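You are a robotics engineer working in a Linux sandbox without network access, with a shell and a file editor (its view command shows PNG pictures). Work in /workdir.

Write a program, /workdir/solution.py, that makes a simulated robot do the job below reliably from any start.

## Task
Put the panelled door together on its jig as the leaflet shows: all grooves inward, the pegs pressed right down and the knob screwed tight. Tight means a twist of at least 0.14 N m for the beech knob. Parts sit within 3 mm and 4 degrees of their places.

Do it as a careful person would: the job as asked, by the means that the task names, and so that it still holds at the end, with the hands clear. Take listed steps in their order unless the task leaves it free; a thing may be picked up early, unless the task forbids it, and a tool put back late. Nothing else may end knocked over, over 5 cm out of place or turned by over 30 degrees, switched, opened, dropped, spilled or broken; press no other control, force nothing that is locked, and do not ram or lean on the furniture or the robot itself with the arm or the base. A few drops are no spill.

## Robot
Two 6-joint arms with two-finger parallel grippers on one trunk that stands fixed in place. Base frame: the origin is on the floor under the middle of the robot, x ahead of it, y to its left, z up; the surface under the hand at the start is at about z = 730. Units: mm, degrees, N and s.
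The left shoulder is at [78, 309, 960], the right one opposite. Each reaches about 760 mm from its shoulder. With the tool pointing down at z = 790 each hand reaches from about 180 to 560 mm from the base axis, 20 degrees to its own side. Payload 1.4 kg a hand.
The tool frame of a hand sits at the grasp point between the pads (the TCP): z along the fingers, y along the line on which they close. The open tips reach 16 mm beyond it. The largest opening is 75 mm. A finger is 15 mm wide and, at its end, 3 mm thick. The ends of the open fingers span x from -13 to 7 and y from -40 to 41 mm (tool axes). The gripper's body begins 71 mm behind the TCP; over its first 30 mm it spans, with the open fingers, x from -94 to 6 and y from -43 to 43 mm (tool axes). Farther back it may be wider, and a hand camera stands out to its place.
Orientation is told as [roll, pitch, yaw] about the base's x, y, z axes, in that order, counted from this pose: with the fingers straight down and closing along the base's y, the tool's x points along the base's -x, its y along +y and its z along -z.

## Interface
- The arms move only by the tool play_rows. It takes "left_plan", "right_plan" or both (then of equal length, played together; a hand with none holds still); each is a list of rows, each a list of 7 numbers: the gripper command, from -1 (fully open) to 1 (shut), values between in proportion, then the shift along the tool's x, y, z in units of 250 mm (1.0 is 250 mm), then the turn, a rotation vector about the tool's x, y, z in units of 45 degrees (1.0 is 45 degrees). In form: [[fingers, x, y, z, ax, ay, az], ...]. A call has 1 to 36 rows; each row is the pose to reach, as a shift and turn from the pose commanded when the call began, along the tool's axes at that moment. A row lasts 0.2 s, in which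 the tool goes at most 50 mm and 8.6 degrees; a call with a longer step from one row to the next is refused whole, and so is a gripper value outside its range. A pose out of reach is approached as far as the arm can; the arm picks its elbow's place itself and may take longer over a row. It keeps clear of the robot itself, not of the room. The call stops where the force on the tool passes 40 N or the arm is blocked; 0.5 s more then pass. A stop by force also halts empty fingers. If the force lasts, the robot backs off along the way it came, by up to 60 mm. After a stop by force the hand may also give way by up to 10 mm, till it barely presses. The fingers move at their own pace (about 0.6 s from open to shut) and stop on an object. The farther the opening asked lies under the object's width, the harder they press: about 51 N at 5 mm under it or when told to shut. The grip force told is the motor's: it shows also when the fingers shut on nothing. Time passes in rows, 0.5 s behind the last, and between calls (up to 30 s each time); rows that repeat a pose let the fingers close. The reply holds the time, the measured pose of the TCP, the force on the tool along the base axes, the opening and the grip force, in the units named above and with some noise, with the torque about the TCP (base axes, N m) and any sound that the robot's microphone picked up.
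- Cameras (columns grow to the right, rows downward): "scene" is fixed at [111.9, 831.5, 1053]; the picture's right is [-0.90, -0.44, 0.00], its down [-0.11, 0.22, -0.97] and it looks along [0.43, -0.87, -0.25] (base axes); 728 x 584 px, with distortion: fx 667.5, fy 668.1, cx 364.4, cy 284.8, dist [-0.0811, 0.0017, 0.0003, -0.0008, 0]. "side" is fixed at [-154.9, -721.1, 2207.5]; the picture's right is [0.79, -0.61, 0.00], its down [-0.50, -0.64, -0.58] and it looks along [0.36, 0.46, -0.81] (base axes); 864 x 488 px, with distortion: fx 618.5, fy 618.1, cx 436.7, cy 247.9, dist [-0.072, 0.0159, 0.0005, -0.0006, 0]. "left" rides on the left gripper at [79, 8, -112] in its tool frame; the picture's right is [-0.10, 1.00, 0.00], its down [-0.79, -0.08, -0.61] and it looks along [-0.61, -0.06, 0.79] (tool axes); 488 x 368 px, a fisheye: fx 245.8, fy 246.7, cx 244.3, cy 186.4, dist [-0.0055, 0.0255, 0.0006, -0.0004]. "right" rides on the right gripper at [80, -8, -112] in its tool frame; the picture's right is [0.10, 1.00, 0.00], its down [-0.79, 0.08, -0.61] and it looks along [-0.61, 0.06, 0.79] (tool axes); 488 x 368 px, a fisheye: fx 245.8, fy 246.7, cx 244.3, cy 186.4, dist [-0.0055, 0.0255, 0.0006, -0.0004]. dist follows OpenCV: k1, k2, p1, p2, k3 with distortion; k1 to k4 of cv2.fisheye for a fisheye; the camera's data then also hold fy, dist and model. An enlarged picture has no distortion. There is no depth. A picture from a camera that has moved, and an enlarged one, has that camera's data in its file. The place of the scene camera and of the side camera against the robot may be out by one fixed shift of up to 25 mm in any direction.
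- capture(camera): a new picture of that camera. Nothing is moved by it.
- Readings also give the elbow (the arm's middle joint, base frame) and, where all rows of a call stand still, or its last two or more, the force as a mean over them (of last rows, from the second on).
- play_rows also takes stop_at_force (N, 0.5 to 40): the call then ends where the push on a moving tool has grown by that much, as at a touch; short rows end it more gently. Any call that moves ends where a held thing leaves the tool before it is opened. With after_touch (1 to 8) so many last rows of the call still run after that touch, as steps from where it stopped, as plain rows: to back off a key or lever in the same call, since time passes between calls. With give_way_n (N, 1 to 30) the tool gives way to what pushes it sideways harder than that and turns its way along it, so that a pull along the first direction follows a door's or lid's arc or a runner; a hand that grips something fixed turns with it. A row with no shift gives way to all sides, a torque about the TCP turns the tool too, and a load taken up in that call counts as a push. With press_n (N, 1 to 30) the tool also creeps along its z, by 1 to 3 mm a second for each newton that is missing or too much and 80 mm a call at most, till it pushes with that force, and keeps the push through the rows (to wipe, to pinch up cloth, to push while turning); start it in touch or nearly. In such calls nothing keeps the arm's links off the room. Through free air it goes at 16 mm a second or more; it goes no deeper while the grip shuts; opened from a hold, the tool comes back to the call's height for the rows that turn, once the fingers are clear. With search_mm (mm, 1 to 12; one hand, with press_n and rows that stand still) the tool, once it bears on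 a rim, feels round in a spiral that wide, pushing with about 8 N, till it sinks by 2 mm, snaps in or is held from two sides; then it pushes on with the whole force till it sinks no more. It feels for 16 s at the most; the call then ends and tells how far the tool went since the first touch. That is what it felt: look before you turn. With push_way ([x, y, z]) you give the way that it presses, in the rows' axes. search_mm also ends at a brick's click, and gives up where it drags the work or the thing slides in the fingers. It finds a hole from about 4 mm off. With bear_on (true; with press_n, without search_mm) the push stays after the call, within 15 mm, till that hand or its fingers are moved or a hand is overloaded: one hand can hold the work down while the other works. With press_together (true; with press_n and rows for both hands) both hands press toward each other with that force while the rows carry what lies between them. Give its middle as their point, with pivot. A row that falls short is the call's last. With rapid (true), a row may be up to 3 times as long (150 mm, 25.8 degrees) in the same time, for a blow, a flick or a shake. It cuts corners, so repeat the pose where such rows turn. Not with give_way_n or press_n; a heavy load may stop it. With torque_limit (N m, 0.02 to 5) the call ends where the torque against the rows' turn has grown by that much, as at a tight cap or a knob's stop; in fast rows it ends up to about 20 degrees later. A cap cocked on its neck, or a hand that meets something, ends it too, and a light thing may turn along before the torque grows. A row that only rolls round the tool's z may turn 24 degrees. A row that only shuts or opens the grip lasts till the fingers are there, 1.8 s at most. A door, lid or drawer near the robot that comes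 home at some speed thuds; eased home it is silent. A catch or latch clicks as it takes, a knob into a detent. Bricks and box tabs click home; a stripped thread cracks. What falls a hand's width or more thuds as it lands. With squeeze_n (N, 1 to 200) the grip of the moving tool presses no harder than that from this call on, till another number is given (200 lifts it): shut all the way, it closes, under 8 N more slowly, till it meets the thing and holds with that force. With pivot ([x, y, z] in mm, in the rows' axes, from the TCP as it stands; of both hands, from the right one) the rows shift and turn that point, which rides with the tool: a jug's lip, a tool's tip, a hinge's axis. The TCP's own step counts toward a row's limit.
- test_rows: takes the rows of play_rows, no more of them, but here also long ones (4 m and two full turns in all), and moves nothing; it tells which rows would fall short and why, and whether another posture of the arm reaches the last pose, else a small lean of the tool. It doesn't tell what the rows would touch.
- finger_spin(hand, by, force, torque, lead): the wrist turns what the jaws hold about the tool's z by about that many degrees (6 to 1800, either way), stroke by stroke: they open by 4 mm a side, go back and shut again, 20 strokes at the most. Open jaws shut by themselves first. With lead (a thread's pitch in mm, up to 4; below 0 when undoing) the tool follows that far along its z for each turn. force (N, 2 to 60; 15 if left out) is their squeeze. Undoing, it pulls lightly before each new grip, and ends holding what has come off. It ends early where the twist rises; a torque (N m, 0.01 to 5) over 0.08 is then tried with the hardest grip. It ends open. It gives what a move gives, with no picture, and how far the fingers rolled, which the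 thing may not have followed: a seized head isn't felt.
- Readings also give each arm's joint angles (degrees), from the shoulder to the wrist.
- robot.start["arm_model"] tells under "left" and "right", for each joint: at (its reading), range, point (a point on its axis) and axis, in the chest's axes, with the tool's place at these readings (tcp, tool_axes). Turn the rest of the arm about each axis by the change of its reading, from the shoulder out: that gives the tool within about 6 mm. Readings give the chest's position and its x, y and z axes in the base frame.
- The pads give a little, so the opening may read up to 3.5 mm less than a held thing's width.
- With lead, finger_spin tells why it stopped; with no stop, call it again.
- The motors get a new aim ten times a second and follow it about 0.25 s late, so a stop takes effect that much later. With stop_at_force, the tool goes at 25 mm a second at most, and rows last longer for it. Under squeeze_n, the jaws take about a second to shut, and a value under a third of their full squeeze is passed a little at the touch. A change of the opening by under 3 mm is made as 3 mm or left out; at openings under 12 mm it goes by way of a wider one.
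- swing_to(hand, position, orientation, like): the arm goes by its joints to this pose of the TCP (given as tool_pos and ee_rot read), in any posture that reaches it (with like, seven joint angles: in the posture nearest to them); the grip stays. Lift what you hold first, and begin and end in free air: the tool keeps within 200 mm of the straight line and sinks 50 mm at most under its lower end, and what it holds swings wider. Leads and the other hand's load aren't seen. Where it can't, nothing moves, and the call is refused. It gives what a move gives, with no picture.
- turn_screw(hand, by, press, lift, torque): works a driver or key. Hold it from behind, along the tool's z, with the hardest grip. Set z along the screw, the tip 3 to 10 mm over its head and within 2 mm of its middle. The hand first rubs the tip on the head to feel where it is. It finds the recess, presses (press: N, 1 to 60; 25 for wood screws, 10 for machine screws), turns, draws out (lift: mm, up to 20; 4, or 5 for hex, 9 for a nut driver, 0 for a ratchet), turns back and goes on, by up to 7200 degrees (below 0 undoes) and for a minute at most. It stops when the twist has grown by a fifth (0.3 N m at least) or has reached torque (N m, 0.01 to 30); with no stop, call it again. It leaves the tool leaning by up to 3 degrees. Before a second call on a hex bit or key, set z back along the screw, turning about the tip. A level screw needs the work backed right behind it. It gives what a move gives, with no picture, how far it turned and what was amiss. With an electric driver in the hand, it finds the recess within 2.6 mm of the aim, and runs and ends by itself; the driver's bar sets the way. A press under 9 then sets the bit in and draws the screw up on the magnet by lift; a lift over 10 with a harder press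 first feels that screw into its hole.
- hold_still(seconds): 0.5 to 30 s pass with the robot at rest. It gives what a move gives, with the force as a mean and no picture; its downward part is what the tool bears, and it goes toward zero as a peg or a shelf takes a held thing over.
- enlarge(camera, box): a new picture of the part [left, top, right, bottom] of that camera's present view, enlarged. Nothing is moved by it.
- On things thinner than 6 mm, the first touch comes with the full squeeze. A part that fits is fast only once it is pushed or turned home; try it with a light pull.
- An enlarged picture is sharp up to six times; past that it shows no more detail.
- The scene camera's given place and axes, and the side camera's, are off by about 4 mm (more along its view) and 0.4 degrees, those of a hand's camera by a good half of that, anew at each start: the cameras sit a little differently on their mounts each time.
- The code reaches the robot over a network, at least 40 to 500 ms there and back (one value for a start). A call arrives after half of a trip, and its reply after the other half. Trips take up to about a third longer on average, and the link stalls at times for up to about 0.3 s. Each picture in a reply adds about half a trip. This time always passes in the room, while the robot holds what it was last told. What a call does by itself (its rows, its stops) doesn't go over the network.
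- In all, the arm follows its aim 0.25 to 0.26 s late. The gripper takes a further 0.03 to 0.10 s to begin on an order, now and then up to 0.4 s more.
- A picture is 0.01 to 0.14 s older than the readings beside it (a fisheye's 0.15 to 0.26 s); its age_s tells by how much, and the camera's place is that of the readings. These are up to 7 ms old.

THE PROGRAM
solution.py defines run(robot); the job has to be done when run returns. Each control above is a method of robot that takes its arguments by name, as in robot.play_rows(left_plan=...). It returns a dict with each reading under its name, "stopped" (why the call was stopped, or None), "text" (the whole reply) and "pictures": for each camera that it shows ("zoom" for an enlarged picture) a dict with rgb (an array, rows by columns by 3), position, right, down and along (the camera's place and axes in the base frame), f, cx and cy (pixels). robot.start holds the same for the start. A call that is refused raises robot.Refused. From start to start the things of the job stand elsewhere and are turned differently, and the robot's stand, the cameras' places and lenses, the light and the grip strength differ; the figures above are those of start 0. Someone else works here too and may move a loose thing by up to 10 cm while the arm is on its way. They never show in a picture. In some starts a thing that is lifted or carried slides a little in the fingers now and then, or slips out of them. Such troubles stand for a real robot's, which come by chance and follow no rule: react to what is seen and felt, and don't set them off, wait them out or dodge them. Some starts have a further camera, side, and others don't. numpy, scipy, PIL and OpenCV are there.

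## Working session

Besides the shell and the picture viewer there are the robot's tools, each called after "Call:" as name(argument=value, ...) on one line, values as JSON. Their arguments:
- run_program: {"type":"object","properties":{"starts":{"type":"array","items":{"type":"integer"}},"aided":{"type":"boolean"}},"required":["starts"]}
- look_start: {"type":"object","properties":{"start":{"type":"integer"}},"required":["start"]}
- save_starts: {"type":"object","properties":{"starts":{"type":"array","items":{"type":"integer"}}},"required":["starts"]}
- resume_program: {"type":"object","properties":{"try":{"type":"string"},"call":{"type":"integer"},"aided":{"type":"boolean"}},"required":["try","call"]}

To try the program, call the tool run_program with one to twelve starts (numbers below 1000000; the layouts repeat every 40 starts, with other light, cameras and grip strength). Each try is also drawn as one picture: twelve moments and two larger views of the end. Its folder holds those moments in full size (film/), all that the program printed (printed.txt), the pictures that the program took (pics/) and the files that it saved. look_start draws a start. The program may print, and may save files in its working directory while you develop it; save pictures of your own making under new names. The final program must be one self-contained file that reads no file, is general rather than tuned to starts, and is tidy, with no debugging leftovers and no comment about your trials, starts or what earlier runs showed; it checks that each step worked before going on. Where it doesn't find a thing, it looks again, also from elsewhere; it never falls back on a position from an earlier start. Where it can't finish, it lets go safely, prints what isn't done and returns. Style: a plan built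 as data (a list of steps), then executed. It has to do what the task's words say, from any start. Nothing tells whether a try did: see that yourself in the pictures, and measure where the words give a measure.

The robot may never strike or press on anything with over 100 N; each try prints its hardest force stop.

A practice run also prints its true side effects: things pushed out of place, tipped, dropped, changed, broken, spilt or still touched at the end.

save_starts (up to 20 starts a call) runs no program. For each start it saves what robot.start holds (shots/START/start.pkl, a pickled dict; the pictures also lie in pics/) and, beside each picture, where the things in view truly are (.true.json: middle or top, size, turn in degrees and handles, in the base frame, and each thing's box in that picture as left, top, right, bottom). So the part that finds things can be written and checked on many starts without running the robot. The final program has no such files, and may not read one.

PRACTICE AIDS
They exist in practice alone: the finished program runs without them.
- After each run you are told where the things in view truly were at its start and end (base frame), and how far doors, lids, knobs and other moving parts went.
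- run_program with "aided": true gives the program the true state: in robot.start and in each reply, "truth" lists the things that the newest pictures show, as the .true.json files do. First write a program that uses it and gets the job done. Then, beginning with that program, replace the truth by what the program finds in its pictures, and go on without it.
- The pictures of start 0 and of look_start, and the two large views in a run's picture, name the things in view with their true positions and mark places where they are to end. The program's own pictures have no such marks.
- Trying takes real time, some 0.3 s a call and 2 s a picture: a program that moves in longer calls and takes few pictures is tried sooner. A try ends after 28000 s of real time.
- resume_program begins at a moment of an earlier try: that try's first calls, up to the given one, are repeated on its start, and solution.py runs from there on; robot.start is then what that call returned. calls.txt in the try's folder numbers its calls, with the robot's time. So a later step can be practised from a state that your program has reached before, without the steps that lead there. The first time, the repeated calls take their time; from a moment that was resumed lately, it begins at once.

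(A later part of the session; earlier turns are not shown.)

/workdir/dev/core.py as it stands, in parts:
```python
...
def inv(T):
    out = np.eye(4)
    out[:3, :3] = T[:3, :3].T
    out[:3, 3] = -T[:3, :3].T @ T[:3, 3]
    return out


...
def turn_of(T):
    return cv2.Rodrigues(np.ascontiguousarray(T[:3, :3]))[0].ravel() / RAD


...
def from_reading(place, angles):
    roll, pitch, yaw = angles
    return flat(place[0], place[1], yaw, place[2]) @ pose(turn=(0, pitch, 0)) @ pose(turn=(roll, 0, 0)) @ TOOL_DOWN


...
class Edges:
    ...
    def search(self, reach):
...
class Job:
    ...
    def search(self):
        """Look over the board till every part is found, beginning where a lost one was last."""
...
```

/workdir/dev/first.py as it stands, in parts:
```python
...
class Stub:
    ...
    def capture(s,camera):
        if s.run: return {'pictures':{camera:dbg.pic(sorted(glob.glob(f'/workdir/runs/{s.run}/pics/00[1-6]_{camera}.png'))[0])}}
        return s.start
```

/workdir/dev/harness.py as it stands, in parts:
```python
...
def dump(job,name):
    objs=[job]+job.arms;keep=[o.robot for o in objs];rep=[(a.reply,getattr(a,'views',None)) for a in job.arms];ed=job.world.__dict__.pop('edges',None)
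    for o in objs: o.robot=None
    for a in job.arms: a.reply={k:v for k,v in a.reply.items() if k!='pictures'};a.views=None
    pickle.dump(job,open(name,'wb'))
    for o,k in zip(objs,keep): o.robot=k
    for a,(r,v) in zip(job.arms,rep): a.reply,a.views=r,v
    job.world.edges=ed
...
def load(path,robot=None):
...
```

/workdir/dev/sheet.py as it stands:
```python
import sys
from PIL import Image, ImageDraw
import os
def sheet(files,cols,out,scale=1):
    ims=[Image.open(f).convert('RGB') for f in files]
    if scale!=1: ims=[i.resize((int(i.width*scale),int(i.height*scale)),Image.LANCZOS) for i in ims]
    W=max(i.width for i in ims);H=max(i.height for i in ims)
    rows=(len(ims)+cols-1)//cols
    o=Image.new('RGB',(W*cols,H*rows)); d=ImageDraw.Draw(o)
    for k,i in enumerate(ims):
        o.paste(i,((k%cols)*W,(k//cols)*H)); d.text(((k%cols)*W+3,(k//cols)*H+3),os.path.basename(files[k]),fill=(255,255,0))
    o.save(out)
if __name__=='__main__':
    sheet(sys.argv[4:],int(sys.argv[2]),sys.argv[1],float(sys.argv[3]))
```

Call:
resume_program(try="070_start387", call=511, aided=true)

```text
start 387: the program crashed; ended at 1140 s after 1 calls; force stops 0; side effects: none; picture: runs/071_start387/film.png
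truly, at the start (base frame, mm): knob stile middle [582.0, 105.0, 766.0], turned -90.0 degrees; end rail middle [497.0, 327.0, 760.0], turned -90.0 degrees; end rail middle [497.0, 467.0, 760.0], turned -90.0 degrees; middle rail middle [497.0, 397.0, 760.0], turned -90.0 degrees; long muntin middle [359.0, 395.0, 760.0], turned -90.0 degrees; short muntin middle [297.0, 375.0, 760.0], turned -90.0 degrees; long panel middle [563.0, -180.0, 759.0], turned -90.0 degrees; short panel middle [387.0, -127.0, 759.0], turned -90.0 degrees; long panel middle [476.0, -180.0, 759.0], turned -90.0 degrees; short panel middle [387.0, -244.0, 759.0], turned -90.0 degrees; walnut peg middle [307.0, -100.0, 769.0], turned -90.0 degrees; walnut peg middle [307.0, -138.0, 769.0], turned -90.0 degrees; walnut peg middle [307.0, -176.0, 769.0], turned -90.0 degrees; walnut peg middle [307.0, -214.0, 769.0], turned -90.0 degrees; beech knob middle [307.0, -267.0, 765.0], turned -90.0 degrees; door jig board middle [435.0, 105.0, 747.0], turned -90.0 degrees
truly, at the end (base frame, mm): knob stile middle [342.0, 106.0, 766.0], turned -90.0 degrees; end rail middle [423.0, -35.0, 760.0], turned -91.0 degrees; end rail middle [424.0, 245.0, 760.0], turned 90.0 degrees; middle rail middle [423.0, 131.0, 760.0], turned -91.0 degrees; long muntin middle [424.0, 49.0, 760.0], turned 90.0 degrees; short muntin middle [425.0, 187.0, 760.0], turned 90.0 degrees; long panel middle [385.0, 49.0, 759.0], turned 89.0 degrees; short panel middle [463.0, 187.0, 759.0], turned -90.0 degrees; long panel middle [462.0, 48.0, 759.0], turned -90.0 degrees; short panel middle [386.0, 187.0, 759.0], turned -90.0 degrees; walnut peg middle [345.0, 244.0, 770.0], turned 45.0 degrees; walnut peg middle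 [307.0, -138.0, 769.0], turned -90.0 degrees; walnut peg middle [307.0, -176.0, 769.0], turned -90.0 degrees; walnut peg middle [307.0, -214.0, 769.0], turned -90.0 degrees; beech knob middle [307.0, -267.0, 765.0], turned -90.0 degrees; door jig board middle [435.0, 105.0, 747.0], turned -90.0 degrees
start 1139.8 [300.0, -151.9, 791.9] [-3.2, 1.3, 46.1] [-0.5, 0.1, 0.1] 30.0 0.0 None None
Traceback (most recent call last):
  File "solution.py", line 6, in run
    r=robot.capture(camera='left');show('cap',r)
                                   ~~~~^^^^^^^^^
  File "solution.py", line 3, in show
    print(tag,r.get('time'),r['left_tool_pos'],r['left_ee_rot'],r['left_ft_force'],r['left_finger_gap'],r['left_gripper_force'],r.get('stopped'),r.get('heard'))
                            ~^^^^^^^^^^^^^^^^^
KeyError: 'left_tool_pos'
```

```bash
cd /workdir; ls runs | tail -3; cat solution.py | head -20; ls runs/071_start387/pics | tail
```

```text
070_start392
070_start393
071_start387
import numpy as np
def show(tag,r):
    print(tag,r.get('time'),r['left_tool_pos'],r['left_ee_rot'],r['left_ft_force'],r['left_finger_gap'],r['left_gripper_force'],r.get('stopped'),r.get('heard'))
def run(robot):
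    show('start',robot.start)
    r=robot.capture(camera='left');show('cap',r)
    for t in r.get('truth') or []:
        if 'peg' in str(t.get('name')) or 'rack' in str(t.get('name')): print(t)
    robot.enlarge(camera='left',box=[150,80,350,280])
    robot.capture(camera='scene')
    r=robot.play_rows(left_plan=[[1,0,0,0,0,0,0]]*2,squeeze_n=200);show('shut',r);print(r['text'][:600])
    r=robot.capture(camera='left')
    robot.enlarge(camera='left',box=[150,80,350,280])
563_left.json
563_left.png
```

```bash
cd /workdir; cat > solution.py <<'E'
import numpy as np
def show(tag,r):
    print(tag,r.get('time'),r['left_tool_pos'],r['left_ee_rot'],r['left_ft_force'],r['left_finger_gap'],r['left_gripper_force'],r.get('stopped'),r.get('heard'))
def run(robot):
    show('start',robot.start)
    r=robot.capture(camera='left')
    robot.enlarge(camera='left',box=[150,80,350,280])
    r=robot.play_rows(left_plan=[[1,0,0,0,0,0,0]]*2,squeeze_n=200);show('shut',r);print(r['text'][:600])
    r=robot.capture(camera='left')
    robot.enlarge(camera='left',box=[150,80,350,280])
E
sed -n 1,140p dev/src/6_grasp.py
```

```text
# ------------------------------------------------------------------ choosing a grasp

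PAD = np.array([1.0, 0.0, 9.0])    # the middle of the pads' contact with a part, in the tool frame
# Things that are held by a round part: its diameter, and the fingertips' height over the thing's bottom.
ROUND_GRIPS = {"peg": (10, 21), "knob": (30, 13), "knob stile": (6, 21.5), "fallen peg": (10, 1.3)}
# How far a held thing may slip between two looks: along, across and up between the pads, and turning about these axes.
SLIP_FLAT, SLIP_ROUND = (1.0, 0.1, 0.6, 0.3, 1.5, 0.2), (0.3, 0.1, 0.6, 0.3, 1.2, 1.0)
PRESSES = (8, 14, 20, 25, 30, 35)    # N on a peg
FIRM_STROKE = 30
TILTS = (0, -8, 8, -16, 16, -24, 24, -32, -40)
RIGHTING_TILT = 28    # a thing that is taken with the hand so tilted can be stood up


def lowest_tip(T, gap):
    return min(apply(T, finger_corners(gap, sign).reshape(-1, 3))[:, 2].min() for sign in (-1, 1))


def cheapest(options, size=2):
    """The tuple with the lowest cost at its head."""
    return min(options, key=lambda option: option[0], default=(math.inf,) + (None,) * (size - 1))


def crowding(room):
    """The cost of having only so many mm of room around the hand."""
    return max(0, 7 - room) / 3 + max(0, 3.5 - room) if room > 1 else math.inf


class Grasp:
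    """One way for an arm to hold a thing: fingers across its width, so far along it, the hand tilted along it."""

    def __init__(self, arm, thing, flip, offset, tilt):
        self.arm, self.thing, self.offset, self.tilt, self.round = arm, thing, offset, tilt, thing.kind in ROUND_GRIPS
        rolled = min(16 * abs(thing.pose()[2, 1]), 3.5 if "panel" in thing.kind else 5)    # the lower finger has to clear the board
        self.width, level = ROUND_GRIPS.get(thing.kind, (thing.shape.width, 3.5 + rolled))
        if isinstance(thing.shape, Rolled):
            level = thing.shape.height - 11
        elif thing.shape.fallen and thing.pose()[2, 3] > 12:    # on the door, the fingers have to clear its frame
            level = np.clip(21.5 - thing.pose()[2, 3], level, 3.5)
        self.gap, self.rise = min(75.0, self.width + 20), thing.shape.height + 12 - level
        G = flat(offset, 0, flip) @ pose(turn=(0, tilt, 0)) @ TOOL_DOWN @ pose(-PAD)
        self.hold = moved(G, z=level - lowest_tip(G, 0))
        self.awkward = (tilt / 14) ** 2 + (0 if self.round else (offset / (0.2 * thing.shape.length)) ** 2)
        if thing.kind == "peg":    # the camera would see the hole at a grazing angle
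            self.awkward += (max(0, -tilt - 12) / 4) ** 2
        if thing.kind == "knob stile":    # its weight would swivel it between the pads
            self.awkward += 2 * abs(math.cos(flip * RAD))
        self.squeeze = 200 if self.width <= 10 else 40
        pads = flat(offset, 0, flip, apply(self.hold, PAD)[2])
        self.slip = np.linalg.solve(adjoint(np.eye(4)), adjoint(pads)) * (SLIP_ROUND if self.round else SLIP_FLAT)

    @staticmethod
    def options(arms, thing):
        shape = thing.shape
        flips, offsets, tilts = range(0, shape.period, 180), [k * shape.length / 10 for k in (0, -1, 1, -2, 2)], TILTS
        if thing.kind == "fallen peg":
            flips, offsets, tilts = (0, 180), [shape.length / 4], TILTS + (RIGHTING_TILT,)
        elif thing.kind in ROUND_GRIPS:
            flips, offsets = range(0, shape.period, 15), [0 if shape.round else STUD]
        return [Grasp(arm, thing, *choice) for arm in arms for choice in itertools.product(flips, offsets, tilts)]

    def tool(self, T):
        """The tool's pose for the thing at T."""
        return T @ self.hold

    def strain(self, stations, things, gap):
        """The cost of having the thing at these poses, and those poses, turned as suits best if the thing allows."""
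        shape, best = self.thing.shape, (math.inf, None)
        turned = [[T @ flat(0, 0, turn) for T in stations] for turn in range(0, 360, shape.period)]
        for cost, poses in sorted(((max(self.arm.stretch(self.tool(T)) for T in poses), poses) for poses in turned), key=lambda o: o[0]):
            if cost < best[0]:
                room = min(self.arm.clearance(self.tool(T), gap, things) for T in poses)
                cost += 6 * any(self.arm.hidden(self.tool(T), T[:3, 3]) for T in poses)
                best = cheapest([best, (cost + crowding(room), poses)])
        return best

    def pick_cost(self, T, things):
        """The cost of taking the thing where it lies at T, its pose for that, and the gap of the fingers.

        In a tight place they open less, and at last their tips wedge in beside it.
        """
        for extra, gap, wedge in ((0, self.gap, 0), (4, self.width + 12, 0), (9, self.width + 6, 6)):
            cost, poses = self.strain([T], things, gap - wedge)
            if poses:
                return self.awkward + extra + cost + 3 * self.thing.misses.count((self.arm, self.tilt)), poses[0], gap
        return math.inf, None, None

    def work_cost(self, stations, things):
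        if self.thing.kind == "knob" and self.tilt:
            return math.inf, None
        cost, poses = self.strain(stations, things, self.width + 5)
        return self.awkward + cost, poses


def grid_places(thing, step_x=30, step_y=55):
    return [flat(*place) for place in itertools.product(range(-150, 151, step_x), range(-385, 386, step_y), range(0, thing.shape.period, 45))]


def free_places(arm, thing, things, places=None):
    """Those of the poses, or of a grid over the board, at which the thing could lie with room around it."""
    outline = thing.shape.edges[::3]
    for T in places or grid_places(thing):
        points = apply(T, outline)
        if (np.abs(points[:, :2]) < (171, 395)).all() and arm.room(points, np.zeros(len(points)), things) > 14:
            yield T


def in_the_way(thing, T, margin=0):
    """Whether a thing lying at T reaches into the area in which the door is put together."""
    x, y, _ = apply(T, thing.shape.edges).T
    return ((x < 90 + margin) & (np.abs(y) < 174 + margin)).any()


def spare_places(arms, thing):
    """Free places outside the work area from which the thing can be taken again, the nearest first."""
    here = thing.pose()
    places = [T for T in grid_places(thing, 10, 11) if not in_the_way(thing, T, 12)]
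    places.sort(key=lambda T: math.dist(T[:2, 3], here[:2, 3]) + abs(wrap(yaw_of(T) - yaw_of(here), 180)))
    return (T for T in free_places(arms[0], thing, arms[0].obstacles(thing), places) if ease_of_taking(arms, thing, T) < 12)


def plan_grasp(arms, thing, stations):
    """The best grasp of the thing on its way to the stations: cost, grasp, and the place for a regrasp or None."""
    things = arms[0].obstacles(thing)
    grasps = Grasp.options(arms, thing)
    picks = [(g.pick_cost(thing.T, things)[0], g) for g in grasps]
    works = [(g.work_cost(stations, things)[0], g) for g in grasps]
    best = cheapest([(pick + work, g, None) for (pick, g), (work, _) in zip(picks, works) if pick < 20], 3)
    if best[0] > (19 if thing.kind == "peg" else 9):
        picks, works = ([o for arm in arms for o in sorted((o for o in options if o[1].arm is arm and o[0] < math.inf), key=lambda o: o[0])[:6]]
                        for options in (picks, works))
        for T in free_places(arms[0], thing, things):
            cost = 7 + (np.linalg.norm(T[:2, 3] - thing.T[:2, 3]) + np.linalg.norm(T[:2, 3] - stations[0][:2, 3])) / 300
            if cost + cheapest(picks)[0] + cheapest(works)[0] < best[0]:
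                down, grasp = cheapest([(c + g.strain([T], things, g.gap)[0], g) for c, g in picks if cost + c + cheapest(works)[0] < best[0]])
                up = [c + g.awkward + g.strain([T], things, g.gap)[0] for c, g in works if cost + down + c < best[0]]
                best = cheapest([best, (cost + down + min(up, default=math.inf), grasp, T)])
    return best
```

Call:
resume_program(try="070_start387", call=511)

```text
start 387: the program ran to its end; ended at 1142 s after 5 calls; force stops 0; side effects: door peg1 is still touched; picture: runs/072_start387/film.png
truly, at the start (base frame, mm): knob stile middle [582.0, 105.0, 766.0], turned -90.0 degrees; end rail middle [497.0, 327.0, 760.0], turned -90.0 degrees; end rail middle [497.0, 467.0, 760.0], turned -90.0 degrees; middle rail middle [497.0, 397.0, 760.0], turned -90.0 degrees; long muntin middle [359.0, 395.0, 760.0], turned -90.0 degrees; short muntin middle [297.0, 375.0, 760.0], turned -90.0 degrees; long panel middle [563.0, -180.0, 759.0], turned -90.0 degrees; short panel middle [387.0, -127.0, 759.0], turned -90.0 degrees; long panel middle [476.0, -180.0, 759.0], turned -90.0 degrees; short panel middle [387.0, -244.0, 759.0], turned -90.0 degrees; walnut peg middle [307.0, -100.0, 769.0], turned -90.0 degrees; walnut peg middle [307.0, -138.0, 769.0], turned -90.0 degrees; walnut peg middle [307.0, -176.0, 769.0], turned -90.0 degrees; walnut peg middle [307.0, -214.0, 769.0], turned -90.0 degrees; beech knob middle [307.0, -267.0, 765.0], turned -90.0 degrees; door jig board middle [435.0, 105.0, 747.0], turned -90.0 degrees
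truly, at the end (base frame, mm): knob stile middle [342.0, 106.0, 766.0], turned -90.0 degrees; end rail middle [423.0, -35.0, 760.0], turned -91.0 degrees; end rail middle [424.0, 245.0, 760.0], turned 90.0 degrees; middle rail middle [423.0, 131.0, 760.0], turned -91.0 degrees; long muntin middle [424.0, 49.0, 760.0], turned 90.0 degrees; short muntin middle [424.0, 187.0, 760.0], turned 90.0 degrees; long panel middle [385.0, 49.0, 759.0], turned 89.0 degrees; short panel middle [463.0, 187.0, 759.0], turned -90.0 degrees; long panel middle [462.0, 48.0, 759.0], turned -90.0 degrees; short panel middle [386.0, 187.0, 759.0], turned -90.0 degrees; walnut peg middle [345.0, 244.0, 770.0], turned 45.0 degrees; walnut peg middle [307.0, -138.0, 772.0], turned -99.0 degrees; walnut peg middle [307.0, -176.0, 769.0], turned -90.0 degrees; walnut peg middle [307.0, -214.0, 769.0], turned -90.0 degrees; beech knob middle [307.0, -267.0, 765.0], turned -90.0 degrees; door jig board middle [435.0, 105.0, 747.0], turned -90.0 degrees
start 1139.8 [300.0, -151.9, 791.9] [-3.2, 1.3, 46.1] [-0.5, 0.1, 0.1] 30.0 0.0 None None
shut 1141.5 [301.5, -153.0, 794.2] [-3.5, 1.3, 46.2] [0.3, -0.9, -0.8] 8.6 56.1 None None
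time: 1141.5
left_tool_pos: [301.5, -153.0, 794.2]
left_ee_rot: [-3.5, 1.3, 46.2]
left_ft_force: [0.3, -0.9, -0.8]
left_mean force: [-0.34, 0.68, 0.27]
left_moment: [0.02, -0.03, -0.02]
left_finger_gap: 8.6
left_gripper_force: 56.1
left_joint angles: [57.0, 57.7, 0.0, 61.7, 56.9, 89.5, 103.2]
left_elbow: [192.0, 95.8, 1101.2]
right_tool_pos: [269.0, -424.5, 1001.1]
right_ee_rot: [-2.3, -1.7, -1.2]
right_ft_force: [-0.3, -0.8, 0.3]
right_mean force: [0.13, 0.09, -0.17]
right_moment: [-0.02, -0.01, -0.01]
right_finger_gap: 0.0
right_gripper_force: 43.5
right_joint angles: [-25.6, 0.1, 0.0, 99.5,
```

```bash
cd /workdir; cp dev/core.py solution.py; ls runs/072_start387/pics; P=runs/072_start387/pics; python3 dev/sheet.py /tmp/s387b.png 4 0.9 $P/*.png
```

```text
564_left.json
564_left.png
565_zoom.json
565_zoom.png
567_left.json
567_left.png
568_zoom.json
568_zoom.png
```

View /tmp/s387b.png

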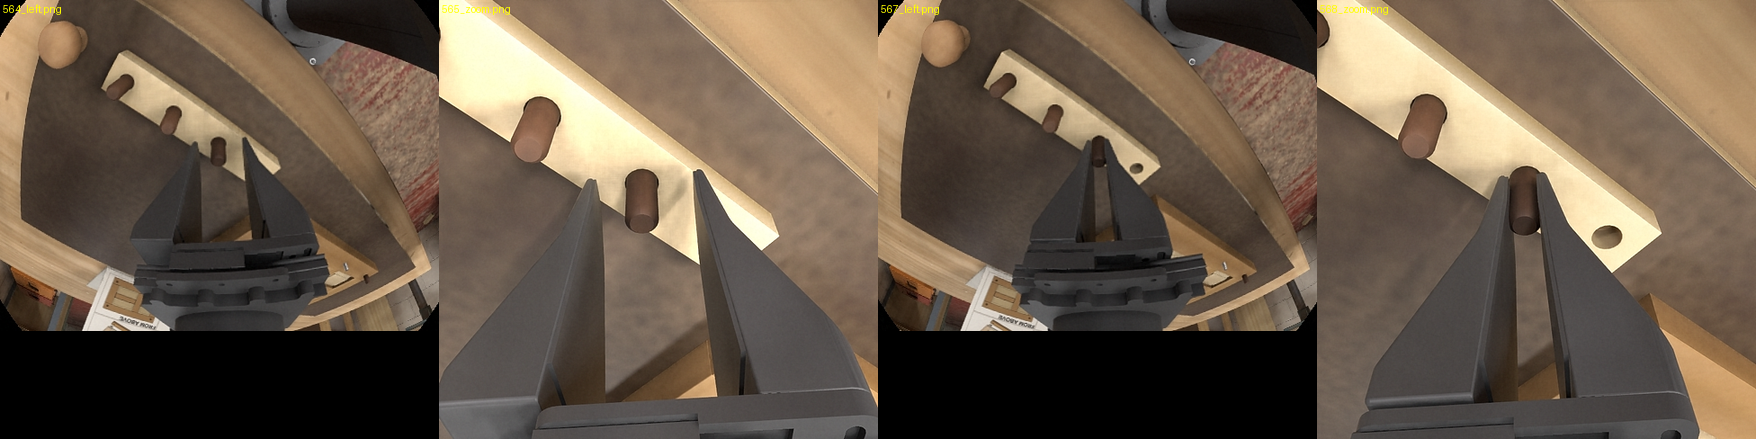

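```bash
cd /workdir; cat > solution.py <<'E'
import numpy as np
def show(tag,r):
    print(tag,r.get('time'),r['left_tool_pos'],r['left_ee_rot'],r['left_ft_force'],r['left_finger_gap'],r['left_gripper_force'],r.get('stopped'),r.get('heard'))
def run(robot):
    show('start',robot.start)
    for k in range(6):
        r=robot.play_rows(left_plan=[[1,0,0,0,0,0,0]]*2,squeeze_n=200);show('shut',r)
        if r['stopped']: return
        r=robot.play_rows(left_plan=[[0.2,0,0,0,0,0,0]]*2);show('open',r)
E
```

```text
(no output)
```

Call:
resume_program(try="070_start387", call=511)

```text
start 387: the program ran to its end; ended at 1141 s after 1 calls; force stops 1, the hardest at 1121 N; side effects: door peg1 on the floor; picture: runs/073_start387/film.png
truly, at the start (base frame, mm): knob stile middle [582.0, 105.0, 766.0], turned -90.0 degrees; end rail middle [497.0, 327.0, 760.0], turned -90.0 degrees; end rail middle [497.0, 467.0, 760.0], turned -90.0 degrees; middle rail middle [497.0, 397.0, 760.0], turned -90.0 degrees; long muntin middle [359.0, 395.0, 760.0], turned -90.0 degrees; short muntin middle [297.0, 375.0, 760.0], turned -90.0 degrees; long panel middle [563.0, -180.0, 759.0], turned -90.0 degrees; short panel middle [387.0, -127.0, 759.0], turned -90.0 degrees; long panel middle [476.0, -180.0, 759.0], turned -90.0 degrees; short panel middle [387.0, -244.0, 759.0], turned -90.0 degrees; walnut peg middle [307.0, -100.0, 769.0], turned -90.0 degrees; walnut peg middle [307.0, -138.0, 769.0], turned -90.0 degrees; walnut peg middle [307.0, -176.0, 769.0], turned -90.0 degrees; walnut peg middle [307.0, -214.0, 769.0], turned -90.0 degrees; beech knob middle [307.0, -267.0, 765.0], turned -90.0 degrees; door jig board middle [435.0,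 105.0, 747.0], turned -90.0 degrees
truly, at the end (base frame, mm): knob stile middle [332.0, 100.0, 766.0], turned -91.0 degrees; end rail middle [410.0, -40.0, 760.0], turned -91.0 degrees; end rail middle [416.0, 240.0, 760.0], turned 90.0 degrees; middle rail middle [414.0, 126.0, 760.0], turned -91.0 degrees; long muntin middle [415.0, 43.0, 760.0], turned 90.0 degrees; short muntin middle [416.0, 182.0, 760.0], turned 89.0 degrees; long panel middle [374.0, 43.0, 759.0], turned 90.0 degrees; short panel middle [454.0, 181.0, 759.0], turned -91.0 degrees; long panel middle [453.0, 43.0, 759.0], turned -91.0 degrees; short panel middle [377.0, 182.0, 759.0], turned -91.0 degrees; walnut peg middle [338.0, 238.0, 770.0], turned 44.0 degrees; walnut peg middle [1478.0, -308.0, 1111.0], turned -126.0 degrees; walnut peg middle [300.0, -180.0, 769.0], turned -92.0 degrees; walnut peg middle [299.0, -218.0, 769.0], turned -93.0 degrees; beech knob middle [300.0, -271.0, 765.0], turned -90.0 degrees; hinge stile middle [497.0, 99.0, 760.0], turned -90.0 degrees
start 1139.8 [300.0, -151.9, 791.9] [-3.2, 1.3, 46.1] [-0.5, 0.1, 0.1] 30.0 0.0 None None
shut 1140.7 [402.1, -178.8, 1036.5] [-36.3, 8.0, 50.6] [0.7, -0.9, -7.7] 8.2 0.0 stopped in row 1 (left hand): the force on the tool passed its limit at 1121 N (the readings are from after the stop); the commanded pose is now the measured one None
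```

```bash
cd /workdir; cat > /tmp/jerk.py <<'E'
import pickle,glob,numpy as np,collections
R=collections.defaultdict(list)
for f in sorted(glob.glob('runs/0[4-6]*/log.pkl')):
    try: L=pickle.load(open(f,'rb'))
    except Exception: continue
    prev=None
    for n,k,kw,r in L:
        if 'left_tool_pos' not in r: continue
        if k=='play_rows' and prev is not None:
            h='left' if 'left_plan' in kw else 'right';p=np.array(kw[h+'_plan'])
            if len(p)==2 and not p[:,1:].any() and p[0,0]==1 and prev[h+'_finger_gap']>r[h+'_finger_gap']+4:
                g=r[h+'_finger_gap'];d=np.subtract(r[h+'_tool_pos'],prev[h+'_tool_pos'])
                key=(kw.get('squeeze_n'),'none' if g<2 else 'stud' if g<6.5 else 'peg' if g<11 else 'knob' if 26<g<30.5 else 'other')
                R[key].append((np.linalg.norm(d),d[2],f,n))
        prev=r
for k,v in sorted(R.items(),key=str):
    a=np.array([x[0] for x in v]);z=np.array([x[1] for x in v])
    print(k,len(a),np.percentile(a,[50,75,90,97,99,100]).round(1),'z',np.percentile(z,[1,50,90,99,100]).round(1))
for k in R:
    for x in sorted(R[k])[-4:]:
        if x[0]>5: print(k,round(x[0],1),round(x[1],1),x[2],x[3])
E
python3 /tmp/jerk.py
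cat > solution.py <<'E'
import numpy as np
def run(robot):
    rng=np.random.default_rng(0);at=np.zeros(3);prev=robot.start;out=[]
    for k in range(120):
        r=robot.play_rows(left_plan=[[1,0,0,0,0,0,0]]*2,squeeze_n=15)
        d1=np.subtract(r['left_tool_pos'],prev['left_tool_pos']);g1=r['left_finger_gap'],r['left_gripper_force'],round(r['time']-prev['time'],1)
        if r['stopped']: print(k,'first',r['stopped']);break
        q=robot.play_rows(left_plan=[[1,0,0,0,0,0,0]]*2,squeeze_n=200)
        d2=np.subtract(q['left_tool_pos'],r['left_tool_pos'])
        if q['stopped']: print(k,'second',q['stopped']);break
        if k<3: print(d1.round(1),g1,d2.round(1),q['left_finger_gap'],q['left_gripper_force'])
        out.append((np.linalg.norm(d1),d1[2],np.linalg.norm(d2),q['left_finger_gap'],q['left_gripper_force']))
        to=rng.uniform(-1.5,1.5,3);D=(to-at)/250;at=to
        prev=robot.play_rows(left_plan=[[0.2,0,0,0,0,0,0]]*3+[[0.2,*(D+np.array([1,0.6,0.5])*a*(-1)**j/250),0,0,0] for j,a in enumerate((6,5,4,3,2,0))])
    print(len(out));print(np.percentile(out,[0,50,90,99,100],axis=0).round(1))
E
```

```text
(15, 'knob') 1136 [0.7 1.1 1.5 1.9 2.2 3.4] z [-0.7  0.1  0.7  1.6  2. ]
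(200, 'none') 636 [0.5 0.9 1.4 2.2 3.1 5.4] z [-1.3  0.1  0.5  2.6  4.7]
(200, 'peg') 339 [0.4 0.9 1.6 2.7 3.6 4. ] z [-0.8  0.1  0.4  2.9  4. ]
(200, 'stud') 75 [0.8 1.4 1.8 3.7 4.3 4.6] z [-1.6  0.1  1.3  4.   4.4]
(23, 'knob') 12 [0.3 0.8 1.1 1.2 1.2 1.2] z [-0.9  0.   0.1  0.5  0.5]
(25, 'knob') 39 [0.5 0.7 1.1 1.3 1.4 1.5] z [-0.4  0.1  0.4  1.   1. ]
(28, 'knob') 9 [0.5 0.5 0.9 1.3 1.4 1.5] z [-0.4  0.1  0.4  0.7  0.7]
(30, 'knob') 77 [0.7 1.  1.3 1.5 1.7 1.7] z [-0.8  0.1  0.6  1.3  1.3]
(37, 'knob') 4 [1.  1.2 1.2 1.3 1.3 1.3] z [-0.3  0.1  0.4  0.5  0.5]
(40, 'knob') 327 [0.4 0.7 1.1 1.5 2.  2.8] z [-0.3  0.   0.4  1.5  2.4]
(40, 'none') 51 [ 1.5  2.3  3.8  8.6  9.7 10.1] z [-3.6  0.   3.2  8.4  9. ]
(40, 'other') 908 [0.6 1.1 1.7 2.6 3.5 7.3] z [-0.9  0.1  1.2  3.1  4.5]
(40, 'peg') 50 [0.6 0.9 2.3 5.2 6.6 6.9] z [-2.7  0.   1.2  6.2  6.7]
(40, 'stud') 47 [0.8 1.4 1.9 2.4 2.5 2.5] z [-2.   0.3  1.3  2.1  2.4]
(None, 'none') 63 [0.4 0.9 1.8 2.  2.1 2.1] z [-0.8  0.1  0.7  1.8  1.9]
(40, 'other') 7.3 3.1 runs/050_start253/log.pkl 713
(200, 'none') 5.4 4.7 runs/067_start379/log.pkl 258
(40, 'peg') 6.2 5.6 runs/044_start169/log.pkl 447
(40, 'peg') 6.9 6.7 runs/044_start171/log.pkl 672
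(40, 'none') 6.0 5.8 runs/044_start179/log.pkl 490
(40, 'none') 7.9 7.1 runs/045_start179/log.pkl 561
(40, 'none') 9.3 7.9 runs/040_start61/log.pkl 227
(40, 'none') 10.1 9.0 runs/041_start47/log.pkl 388
```

Call:
resume_program(try="070_start387", call=511)

```text
start 387: the program ran to its end; ended at 1878 s after 360 calls; force stops 0; side effects: none; picture: runs/074_start387/film.png
truly, at the start (base frame, mm): knob stile middle [582.0, 105.0, 766.0], turned -90.0 degrees; end rail middle [497.0, 327.0, 760.0], turned -90.0 degrees; end rail middle [497.0, 467.0, 760.0], turned -90.0 degrees; middle rail middle [497.0, 397.0, 760.0], turned -90.0 degrees; long muntin middle [359.0, 395.0, 760.0], turned -90.0 degrees; short muntin middle [297.0, 375.0, 760.0], turned -90.0 degrees; long panel middle [563.0, -180.0, 759.0], turned -90.0 degrees; short panel middle [387.0, -127.0, 759.0], turned -90.0 degrees; long panel middle [476.0, -180.0, 759.0], turned -90.0 degrees; short panel middle [387.0, -244.0, 759.0], turned -90.0 degrees; walnut peg middle [307.0, -100.0, 769.0], turned -90.0 degrees; walnut peg middle [307.0, -138.0, 769.0], turned -90.0 degrees; walnut peg middle [307.0, -176.0, 769.0], turned -90.0 degrees; walnut peg middle [307.0, -214.0, 769.0], turned -90.0 degrees; beech knob middle [307.0, -267.0, 765.0], turned -90.0 degrees; door jig board middle [435.0, 105.0, 747.0], turned -90.0 degrees
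truly, at the end (base frame, mm): knob stile middle [342.0, 106.0, 766.0], turned -90.0 degrees; end rail middle [423.0, -35.0, 760.0], turned -91.0 degrees; end rail middle [423.0, 245.0, 760.0], turned 90.0 degrees; middle rail middle [423.0, 131.0, 760.0], turned -91.0 degrees; long muntin middle [424.0, 49.0, 760.0], turned 90.0 degrees; short muntin middle [424.0, 187.0, 760.0], turned 90.0 degrees; long panel middle [385.0, 49.0, 759.0], turned 89.0 degrees; short panel middle [462.0, 187.0, 759.0], turned -90.0 degrees; long panel middle [462.0, 49.0, 759.0], turned -90.0 degrees; short panel middle [386.0, 188.0, 759.0], turned -90.0 degrees; walnut peg middle [345.0, 244.0, 770.0], turned 45.0 degrees; walnut peg middle [307.0, -138.0, 769.0], turned -75.0 degrees; walnut peg middle [306.0, -175.0, 769.0], turned -90.0 degrees; walnut peg middle [306.0, -213.0, 769.0], turned -90.0 degrees; beech knob middle [306.0, -267.0, 765.0], turned -90.0 degrees; door jig board middle [435.0, 105.0, 747.0], turned -90.0 degrees
[ 0.7 -1.5  2.1] (8.6, 32.5, 2.5) [0. 0. 0.] 8.6 32.6
[ 0.7 -1.   2.4] (8.6, 35.3, 2.3) [-0.2 -0.2  0.1] 8.6 35.1
[ 0.7 -1.2  0.3] (9.4, 11.0, 2.4) [-0.2 -0.1  0.1] 8.6 55.4
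120
[[ 0.  -3.3  0.   8.6 28.3]
 [ 2.   0.1  0.3  8.6 55.8]
 [ 3.5  2.3  1.1  9.  56.3]
 [ 5.   4.1  1.8  9.  56.6]
 [ 5.9  5.3  1.8  9.  56.6]]
```

```bash
cd /workdir; cat > solution.py <<'E'
import numpy as np
def run(robot):
    rng=np.random.default_rng(1);at=np.zeros(3);prev=robot.start;out=[]
    for k in range(400):
        to=rng.uniform(-1.5,1.5,3);D=(to-at)/250;at=to
        prev=robot.play_rows(left_plan=[[0.2,0,0,0,0,0,0]]*3+[[0.2,*(D+np.array([1,0.6,0.5])*a*(-1)**j/250),0,0,0] for j,a in enumerate((6,5,4,3,2,0))])
        r=robot.play_rows(left_plan=[[1,0,0,0,0,0,0]]*2,squeeze_n=200)
        d1=np.subtract(r['left_tool_pos'],prev['left_tool_pos'])
        if r['stopped'] or r['left_finger_gap']<5: print(k,'first',r['stopped'],r['left_finger_gap'],prev['left_tool_pos']);break
        out.append((np.linalg.norm(d1),d1[2],r['left_finger_gap'],r['left_gripper_force']))
    print(len(out));print(np.percentile(out,[0,50,90,99,100],axis=0).round(1))
E
```

```text
(no output)
```

Call:
resume_program(try="070_start387", call=511)

```text
start 387: the program ran to its end; ended at 1397 s after 130 calls; force stops 1, the hardest at 40 N; side effects: none; picture: runs/075_start387/film.png
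truly, at the start (base frame, mm): knob stile middle [582.0, 105.0, 766.0], turned -90.0 degrees; end rail middle [497.0, 327.0, 760.0], turned -90.0 degrees; end rail middle [497.0, 467.0, 760.0], turned -90.0 degrees; middle rail middle [497.0, 397.0, 760.0], turned -90.0 degrees; long muntin middle [359.0, 395.0, 760.0], turned -90.0 degrees; short muntin middle [297.0, 375.0, 760.0], turned -90.0 degrees; long panel middle [563.0, -180.0, 759.0], turned -90.0 degrees; short panel middle [387.0, -127.0, 759.0], turned -90.0 degrees; long panel middle [476.0, -180.0, 759.0], turned -90.0 degrees; short panel middle [387.0, -244.0, 759.0], turned -90.0 degrees; walnut peg middle [307.0, -100.0, 769.0], turned -90.0 degrees; walnut peg middle [307.0, -138.0, 769.0], turned -90.0 degrees; walnut peg middle [307.0, -176.0, 769.0], turned -90.0 degrees; walnut peg middle [307.0, -214.0, 769.0], turned -90.0 degrees; beech knob middle [307.0, -267.0, 765.0], turned -90.0 degrees; door jig board middle [435.0, 105.0, 747.0], turned -90.0 degrees
truly, at the end (base frame, mm): knob stile middle [342.0, 106.0, 766.0], turned -90.0 degrees; end rail middle [423.0, -35.0, 760.0], turned -91.0 degrees; end rail middle [424.0, 245.0, 760.0], turned 90.0 degrees; middle rail middle [424.0, 131.0, 760.0], turned -91.0 degrees; long muntin middle [424.0, 49.0, 760.0], turned 90.0 degrees; short muntin middle [425.0, 187.0, 760.0], turned 90.0 degrees; long panel middle [385.0, 49.0, 759.0], turned 89.0 degrees; short panel middle [463.0, 187.0, 759.0], turned -90.0 degrees; long panel middle [463.0, 48.0, 759.0], turned -90.0 degrees; short panel middle [386.0, 187.0, 759.0], turned -90.0 degrees; walnut peg middle [345.0, 244.0, 770.0], turned 45.0 degrees; walnut peg middle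 [307.0, -138.0, 769.0], turned -77.0 degrees; walnut peg middle [307.0, -176.0, 769.0], turned -90.0 degrees; walnut peg middle [307.0, -214.0, 769.0], turned -90.0 degrees; beech knob middle [307.0, -267.0, 765.0], turned -90.0 degrees; door jig board middle [435.0, 105.0, 747.0], turned -90.0 degrees
64 first stopped in row 1 (left hand): the force on the tool passed its limit at 40 N (the readings are from after the stop); the commanded pose is now the measured one 14.0 [299.2, -150.4, 791.7]
64
[[ 0.  -2.1  8.6 55.3]
 [ 1.6  0.1  8.6 56. ]
 [ 2.7  1.7  8.6 56.2]
 [ 5.4  4.4  8.6 56.4]
 [ 6.1  4.4  8.6 56.4]]
```

```bash
cd /workdir; cat > solution.py <<'E'
import numpy as np
def run(robot):
    rng=np.random.default_rng(1);at=np.zeros(3);prev=robot.start;out=[]
    for k in range(250):
        r=robot.play_rows(left_plan=[[1,0,0,0,0,0,0]]*2,squeeze_n=6)
        d1=np.subtract(r['left_tool_pos'],prev['left_tool_pos']);g1=r['left_finger_gap'],r['left_gripper_force'],round(r['time']-prev['time'],1)
        if r['stopped']: print(k,'first',r['stopped']);break
        q=robot.play_rows(left_plan=[[1,0,0,0,0,0,0]]*2,squeeze_n=200)
        d2=np.subtract(q['left_tool_pos'],r['left_tool_pos'])
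        if q['stopped']: print(k,'second',q['stopped']);break
        if k<3: print(d1.round(1),g1,d2.round(1),q['left_finger_gap'],q['left_gripper_force'])
        out.append((np.linalg.norm(d1),d1[2],*g1,np.linalg.norm(d2),q['left_finger_gap'],q['left_gripper_force']))
        to=rng.uniform(-1.5,1.5,3);D=(to-at)/250;at=to
        prev=robot.play_rows(left_plan=[[0.2,0,0,0,0,0,0]]*3+[[0.2,*(D+np.array([1,0.6,0.5])*a*(-1)**j/250),0,0,0] for j,a in enumerate((6,5,4,3,2,0))])
    np.set_printoptions(suppress=True)
    print(len(out));print(np.percentile(out,[0,3,10,50,90,99,100],axis=0).round(1))
E
```

```text
(no output)
```

Call:
resume_program(try="070_start387", call=511)

```text
start 387: the program ran to its end; ended at 1987 s after 403 calls; force stops 1, the hardest at 40 N; side effects: door peg1 is still touched; picture: runs/076_start387/film.png
truly, at the start (base frame, mm): knob stile middle [582.0, 105.0, 766.0], turned -90.0 degrees; end rail middle [497.0, 327.0, 760.0], turned -90.0 degrees; end rail middle [497.0, 467.0, 760.0], turned -90.0 degrees; middle rail middle [497.0, 397.0, 760.0], turned -90.0 degrees; long muntin middle [359.0, 395.0, 760.0], turned -90.0 degrees; short muntin middle [297.0, 375.0, 760.0], turned -90.0 degrees; long panel middle [563.0, -180.0, 759.0], turned -90.0 degrees; short panel middle [387.0, -127.0, 759.0], turned -90.0 degrees; long panel middle [476.0, -180.0, 759.0], turned -90.0 degrees; short panel middle [387.0, -244.0, 759.0], turned -90.0 degrees; walnut peg middle [307.0, -100.0, 769.0], turned -90.0 degrees; walnut peg middle [307.0, -138.0, 769.0], turned -90.0 degrees; walnut peg middle [307.0, -176.0, 769.0], turned -90.0 degrees; walnut peg middle [307.0, -214.0, 769.0], turned -90.0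 degrees; beech knob middle [307.0, -267.0, 765.0], turned -90.0 degrees; door jig board middle [435.0, 105.0, 747.0], turned -90.0 degrees
truly, at the end (base frame, mm): knob stile middle [342.0, 106.0, 766.0], turned -90.0 degrees; end rail middle [423.0, -35.0, 760.0], turned -91.0 degrees; end rail middle [423.0, 245.0, 760.0], turned 90.0 degrees; middle rail middle [423.0, 131.0, 760.0], turned -91.0 degrees; long muntin middle [424.0, 49.0, 760.0], turned 90.0 degrees; short muntin middle [424.0, 187.0, 760.0], turned 90.0 degrees; long panel middle [385.0, 49.0, 759.0], turned 89.0 degrees; short panel middle [462.0, 187.0, 759.0], turned -90.0 degrees; long panel middle [462.0, 48.0, 759.0], turned -90.0 degrees; short panel middle [386.0, 187.0, 759.0], turned -90.0 degrees; walnut peg middle [345.0, 244.0, 770.0], turned 45.0 degrees; walnut peg middle [307.0, -139.0, 770.0], turned -98.0 degrees; walnut peg middle [307.0, -176.0, 769.0], turned -90.0 degrees; walnut peg middle [307.0, -214.0, 769.0], turned -90.0 degrees; beech knob middle [307.0, -267.0, 765.0], turned -90.0 degrees; door jig board middle [435.0, 105.0, 747.0], turned -90.0 degrees
[ 0.6 -1.3  2.2] (9.4, 6.6, 2.3) [ 0.   0.1 -0.3] 8.6 55.9
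[ 2.1 -2.2  1.4] (9.4, 9.0, 3.0) [-0.3 -0.3  0.2] 8.6 55.8
[-0.1 -0.2 -0.1] (9.0, 22.1, 2.5) [ 0.   0.1 -0.1] 8.6 56.1
134 first stopped in row 1 (left hand): the force on the tool passed its limit at 40 N (the readings are from after the stop); the commanded pose is now the measured one
134
[[ 0.  -2.7  8.6  3.8  2.2  0.   8.6 17.5]
 [ 0.2 -1.7  9.   5.1  2.3  0.   8.6 18.4]
 [ 0.4 -1.3  9.   7.3  2.3  0.   8.6 19.3]
 [ 1.5  0.1  9.4 18.   2.5  0.1  8.6 55.7]
 [ 3.1  1.9  9.4 21.9  3.   0.6  9.  56.1]
 [ 4.1  2.8  9.4 46.2  3.   1.8  9.  56.4]
 [ 4.5  3.4  9.8 46.3  3.   2.   9.  56.5]]
```

```bash
cd /workdir; cp dev/core.py solution.py; md5sum solution.py; grep -n "set_gap(0\|squeeze" dev/src/*.py
```

```text
2389a82096fd25052a845e8a72bd586a  solution.py
dev/src/6_grasp.py:49:        self.squeeze = 200 if self.width <= 10 else 40
dev/src/7_job.py:131:        arm.set_gap(0, squeeze_n=grasp.squeeze)
dev/src/7_job.py:154:        self.use(arm).set_gap(0, squeeze_n=200)
dev/src/7_job.py:233:        arm.set_gap(min(75, grasp.width + room), squeeze_n=200)
dev/src/7_job.py:292:            arm.set_gap(grasp.gap, squeeze_n=200)
dev/src/7_job.py:322:            arm.set_gap(0, squeeze_n=LIGHT_GRIP)
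dev/src/7_job.py:502:        arm.set_gap(grasp.gap, squeeze_n=200)
dev/src/7_job.py:516:        self.use(arm).set_gap(0, squeeze_n=200)
dev/src/7_job.py:557:        arm.set_gap(0, squeeze_n=force)
dev/src/7_job.py:570:        arm, squeeze, yaw = self.use(grasp.arm), SPIN_GRIP, first
dev/src/7_job.py:574:            firm = squeeze > SPIN_GRIP
dev/src/7_job.py:578:            self.grip_knob(grasp, yaws[0], squeeze, 2 if firm else 3.5)
dev/src/7_job.py:595:            squeeze = min(max(squeeze + 7, 30), 51) if stopped or twist > SEATED else SPIN_GRIP
```

```bash
cd /workdir; cat > solution.py <<'E'
import sys;sys.path.insert(0,'/workdir/dev')
import numpy as np,re,pickle
from core import from_reading,inv,turn_of
def run(robot):
    rng=np.random.default_rng(2)
    P=lambda r:from_reading(r['left_tool_pos'],r['left_ee_rot'])
    home=P(robot.start);r=robot.start
    def go(r,off):
        for _ in range(4):
            D=inv(P(r))@home;e=D[:3,3]+off;t=turn_of(D)
            if _ and np.linalg.norm(e)<1.5: break
            e=(0.8*e).clip(-8,8);t=(0.6*t).clip(-3,3)
            r=robot.play_rows(left_plan=[[0.2,0,0,0,0,0,0]]*(3 if _==0 else 0)+[[0.2,*((e+np.array([1,0.6,0.5])*a*(-1)**j)/250),*(t/45)] for j,a in enumerate((6,5,4,3,2,0))],squeeze_n=200)
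            if np.linalg.norm(inv(P(r))[:3]@np.r_[home[:3,3],1]+off)<2: break
        return r
    V={'full':[(0,200)],'15':[(0,15),(0,200)],'40':[(0,40)],'g12':[(12,200),(0,200)],'g9':[(14,200),(9,200),(0,200)]}
    out={v:[] for v in V}
    for k in range(300):
        v=list(V)[k%5]
        if k%5==0: off=np.array([rng.uniform(-1.5,1.5),rng.choice([-1,1])*rng.uniform(2,4),rng.uniform(-1,1)])
        r=go(r,off);y=(inv(home)@P(r))[1,3];F=0
        for gap,sq in V[v]:
            r=robot.play_rows(left_plan=[[1-gap/37.5,0,0,0,0,0,0]]*2,squeeze_n=sq)
            if r['stopped']:
                m=re.search(r'at (\d+) N',r['stopped']);F=int(m.group(1)) if m else -1;break
        out[v].append((y,F,r['left_finger_gap'],r['left_gripper_force']))
        if F>100 or r['left_finger_gap']<5: print('ended',k,v,out[v][-1]);break
    pickle.dump(out,open('out.pkl','wb'))
    for v,a in out.items():
        a=np.array(a)
        if len(a): print(v,len(a),'|y|',np.abs(a[:,0]).mean().round(1),'stops',[(round(y,1),int(F)) for y,F in a[a[:,1]!=0,:2].tolist()],'weak',(a[a[:,1]==0,3]<45).sum())
E
```

```text
(no output)
```

Call:
resume_program(try="070_start387", call=511)

```text
start 387: the program ran to its end; ended at 1408 s after 141 calls; force stops 0; side effects: door peg1 is still touched; picture: runs/077_start387/film.png
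truly, at the start (base frame, mm): knob stile middle [582.0, 105.0, 766.0], turned -90.0 degrees; end rail middle [497.0, 327.0, 760.0], turned -90.0 degrees; end rail middle [497.0, 467.0, 760.0], turned -90.0 degrees; middle rail middle [497.0, 397.0, 760.0], turned -90.0 degrees; long muntin middle [359.0, 395.0, 760.0], turned -90.0 degrees; short muntin middle [297.0, 375.0, 760.0], turned -90.0 degrees; long panel middle [563.0, -180.0, 759.0], turned -90.0 degrees; short panel middle [387.0, -127.0, 759.0], turned -90.0 degrees; long panel middle [476.0, -180.0, 759.0], turned -90.0 degrees; short panel middle [387.0, -244.0, 759.0], turned -90.0 degrees; walnut peg middle [307.0, -100.0, 769.0], turned -90.0 degrees; walnut peg middle [307.0, -138.0, 769.0], turned -90.0 degrees; walnut peg middle [307.0, -176.0, 769.0], turned -90.0 degrees; walnut peg middle [307.0, -214.0, 769.0], turned -90.0 degrees; beech knob middle [307.0, -267.0, 765.0], turned -90.0 degrees; door jig board middle [435.0, 105.0, 747.0], turned -90.0 degrees
truly, at the end (base frame, mm): knob stile middle [342.0, 106.0, 766.0], turned -90.0 degrees; end rail middle [423.0, -35.0, 760.0], turned -91.0 degrees; end rail middle [423.0, 245.0, 760.0], turned 90.0 degrees; middle rail middle [423.0, 131.0, 760.0], turned -91.0 degrees; long muntin middle [424.0, 49.0, 760.0], turned 90.0 degrees; short muntin middle [424.0, 187.0, 760.0], turned 90.0 degrees; long panel middle [385.0, 49.0, 759.0], turned 89.0 degrees; short panel middle [462.0, 187.0, 759.0], turned -90.0 degrees; long panel middle [462.0, 48.0, 759.0], turned -90.0 degrees; short panel middle [386.0, 187.0, 759.0], turned -90.0 degrees; walnut peg middle [345.0, 244.0, 770.0], turned 45.0 degrees; walnut peg middle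 [287.0, -150.0, 764.0], turned -155.0 degrees; walnut peg middle [308.0, -176.0, 769.0], turned -109.0 degrees; walnut peg middle [308.0, -214.0, 769.0], turned -114.0 degrees; beech knob middle [307.0, -267.0, 765.0], turned -90.0 degrees; door jig board middle [435.0, 104.0, 747.0], turned -90.0 degrees
ended 33 g12 (np.float64(3.5265937275301553), 0, 0.0, 43.3)
full 7 |y| 3.3 stops [] weak 0
15 7 |y| 3.7 stops [] weak 1
40 7 |y| 3.2 stops [] weak 7
g12 7 |y| 3.2 stops [] weak 1
g9 6 |y| 3.8 stops [(-4.3, -1), (-3.4, -1), (-3.2, -1), (3.4, -1)] weak 0
```

```bash
cd /workdir; cp solution.py /tmp/exp_grip.py; cp dev/core.py solution.py; md5sum solution.py
```

```text
2389a82096fd25052a845e8a72bd586a  solution.py
```

```bash
cd /workdir; sed -e "s/^    V=.*/    V={'full':[(0,200)],'15':[(0,15),(0,200)]}/" -e 's/range(300)/range(500)/; s/k%5/k%2/g; s/rng.uniform(2,4)/rng.uniform(0,3)/; s/default_rng(2)/default_rng(3)/' /tmp/exp_grip.py > solution.py; grep -n "V=\|k%2\|range(500)" solution.py
```

```text
16:    V={'full':[(0,200)],'15':[(0,15),(0,200)]}
18:    for k in range(500):
19:        v=list(V)[k%2]
20:        if k%2==0: off=np.array([rng.uniform(-1.5,1.5),rng.choice([-1,1])*rng.uniform(0,3),rng.uniform(-1,1)])
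```

Call:
resume_program(try="070_start387", call=511)

```text
start 387: the program ran to its end; ended at 3760 s after 1334 calls; force stops 1, the hardest at 40 N; side effects: none; picture: runs/078_start387/film.png
truly, at the start (base frame, mm): knob stile middle [582.0, 105.0, 766.0], turned -90.0 degrees; end rail middle [497.0, 327.0, 760.0], turned -90.0 degrees; end rail middle [497.0, 467.0, 760.0], turned -90.0 degrees; middle rail middle [497.0, 397.0, 760.0], turned -90.0 degrees; long muntin middle [359.0, 395.0, 760.0], turned -90.0 degrees; short muntin middle [297.0, 375.0, 760.0], turned -90.0 degrees; long panel middle [563.0, -180.0, 759.0], turned -90.0 degrees; short panel middle [387.0, -127.0, 759.0], turned -90.0 degrees; long panel middle [476.0, -180.0, 759.0], turned -90.0 degrees; short panel middle [387.0, -244.0, 759.0], turned -90.0 degrees; walnut peg middle [307.0, -100.0, 769.0], turned -90.0 degrees; walnut peg middle [307.0, -138.0, 769.0], turned -90.0 degrees; walnut peg middle [307.0, -176.0, 769.0], turned -90.0 degrees; walnut peg middle [307.0, -214.0, 769.0], turned -90.0 degrees; beech knob middle [307.0, -267.0, 765.0], turned -90.0 degrees; door jig board middle [435.0, 105.0, 747.0], turned -90.0 degrees
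truly, at the end (base frame, mm): knob stile middle [341.0, 106.0, 766.0], turned -90.0 degrees; end rail middle [422.0, -35.0, 760.0], turned -90.0 degrees; end rail middle [423.0, 245.0, 760.0], turned 89.0 degrees; middle rail middle [422.0, 131.0, 760.0], turned -90.0 degrees; long muntin middle [423.0, 49.0, 760.0], turned 90.0 degrees; short muntin middle [423.0, 187.0, 760.0], turned 90.0 degrees; long panel middle [384.0, 49.0, 759.0], turned 89.0 degrees; short panel middle [462.0, 186.0, 759.0], turned -90.0 degrees; long panel middle [461.0, 48.0, 759.0], turned -90.0 degrees; short panel middle [385.0, 187.0, 759.0], turned -90.0 degrees; walnut peg middle [345.0, 244.0, 770.0], turned 45.0 degrees; walnut peg middle [299.0, -149.0, 769.0], turned 134.0 degrees; walnut peg middle [306.0, -176.0, 769.0], turned -90.0 degrees; walnut peg middle [306.0, -214.0, 769.0], turned -90.0 degrees; beech knob middle [306.0, -267.0, 765.0], turned -90.0 degrees; door jig board middle [434.0, 105.0, 747.0], turned -90.0 degrees
ended 347 15 (np.float64(-1.2784165189540886), 0, 0.0, 0.1)
full 174 |y| 1.7 stops [(-1.7, 40)] weak 0
15 174 |y| 1.8 stops [] weak 38
```

```bash
cd /workdir; cp solution.py /tmp/exp_grip2.py; cp dev/core.py solution.py; md5sum solution.py
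```

```text
2389a82096fd25052a845e8a72bd586a  solution.py
```

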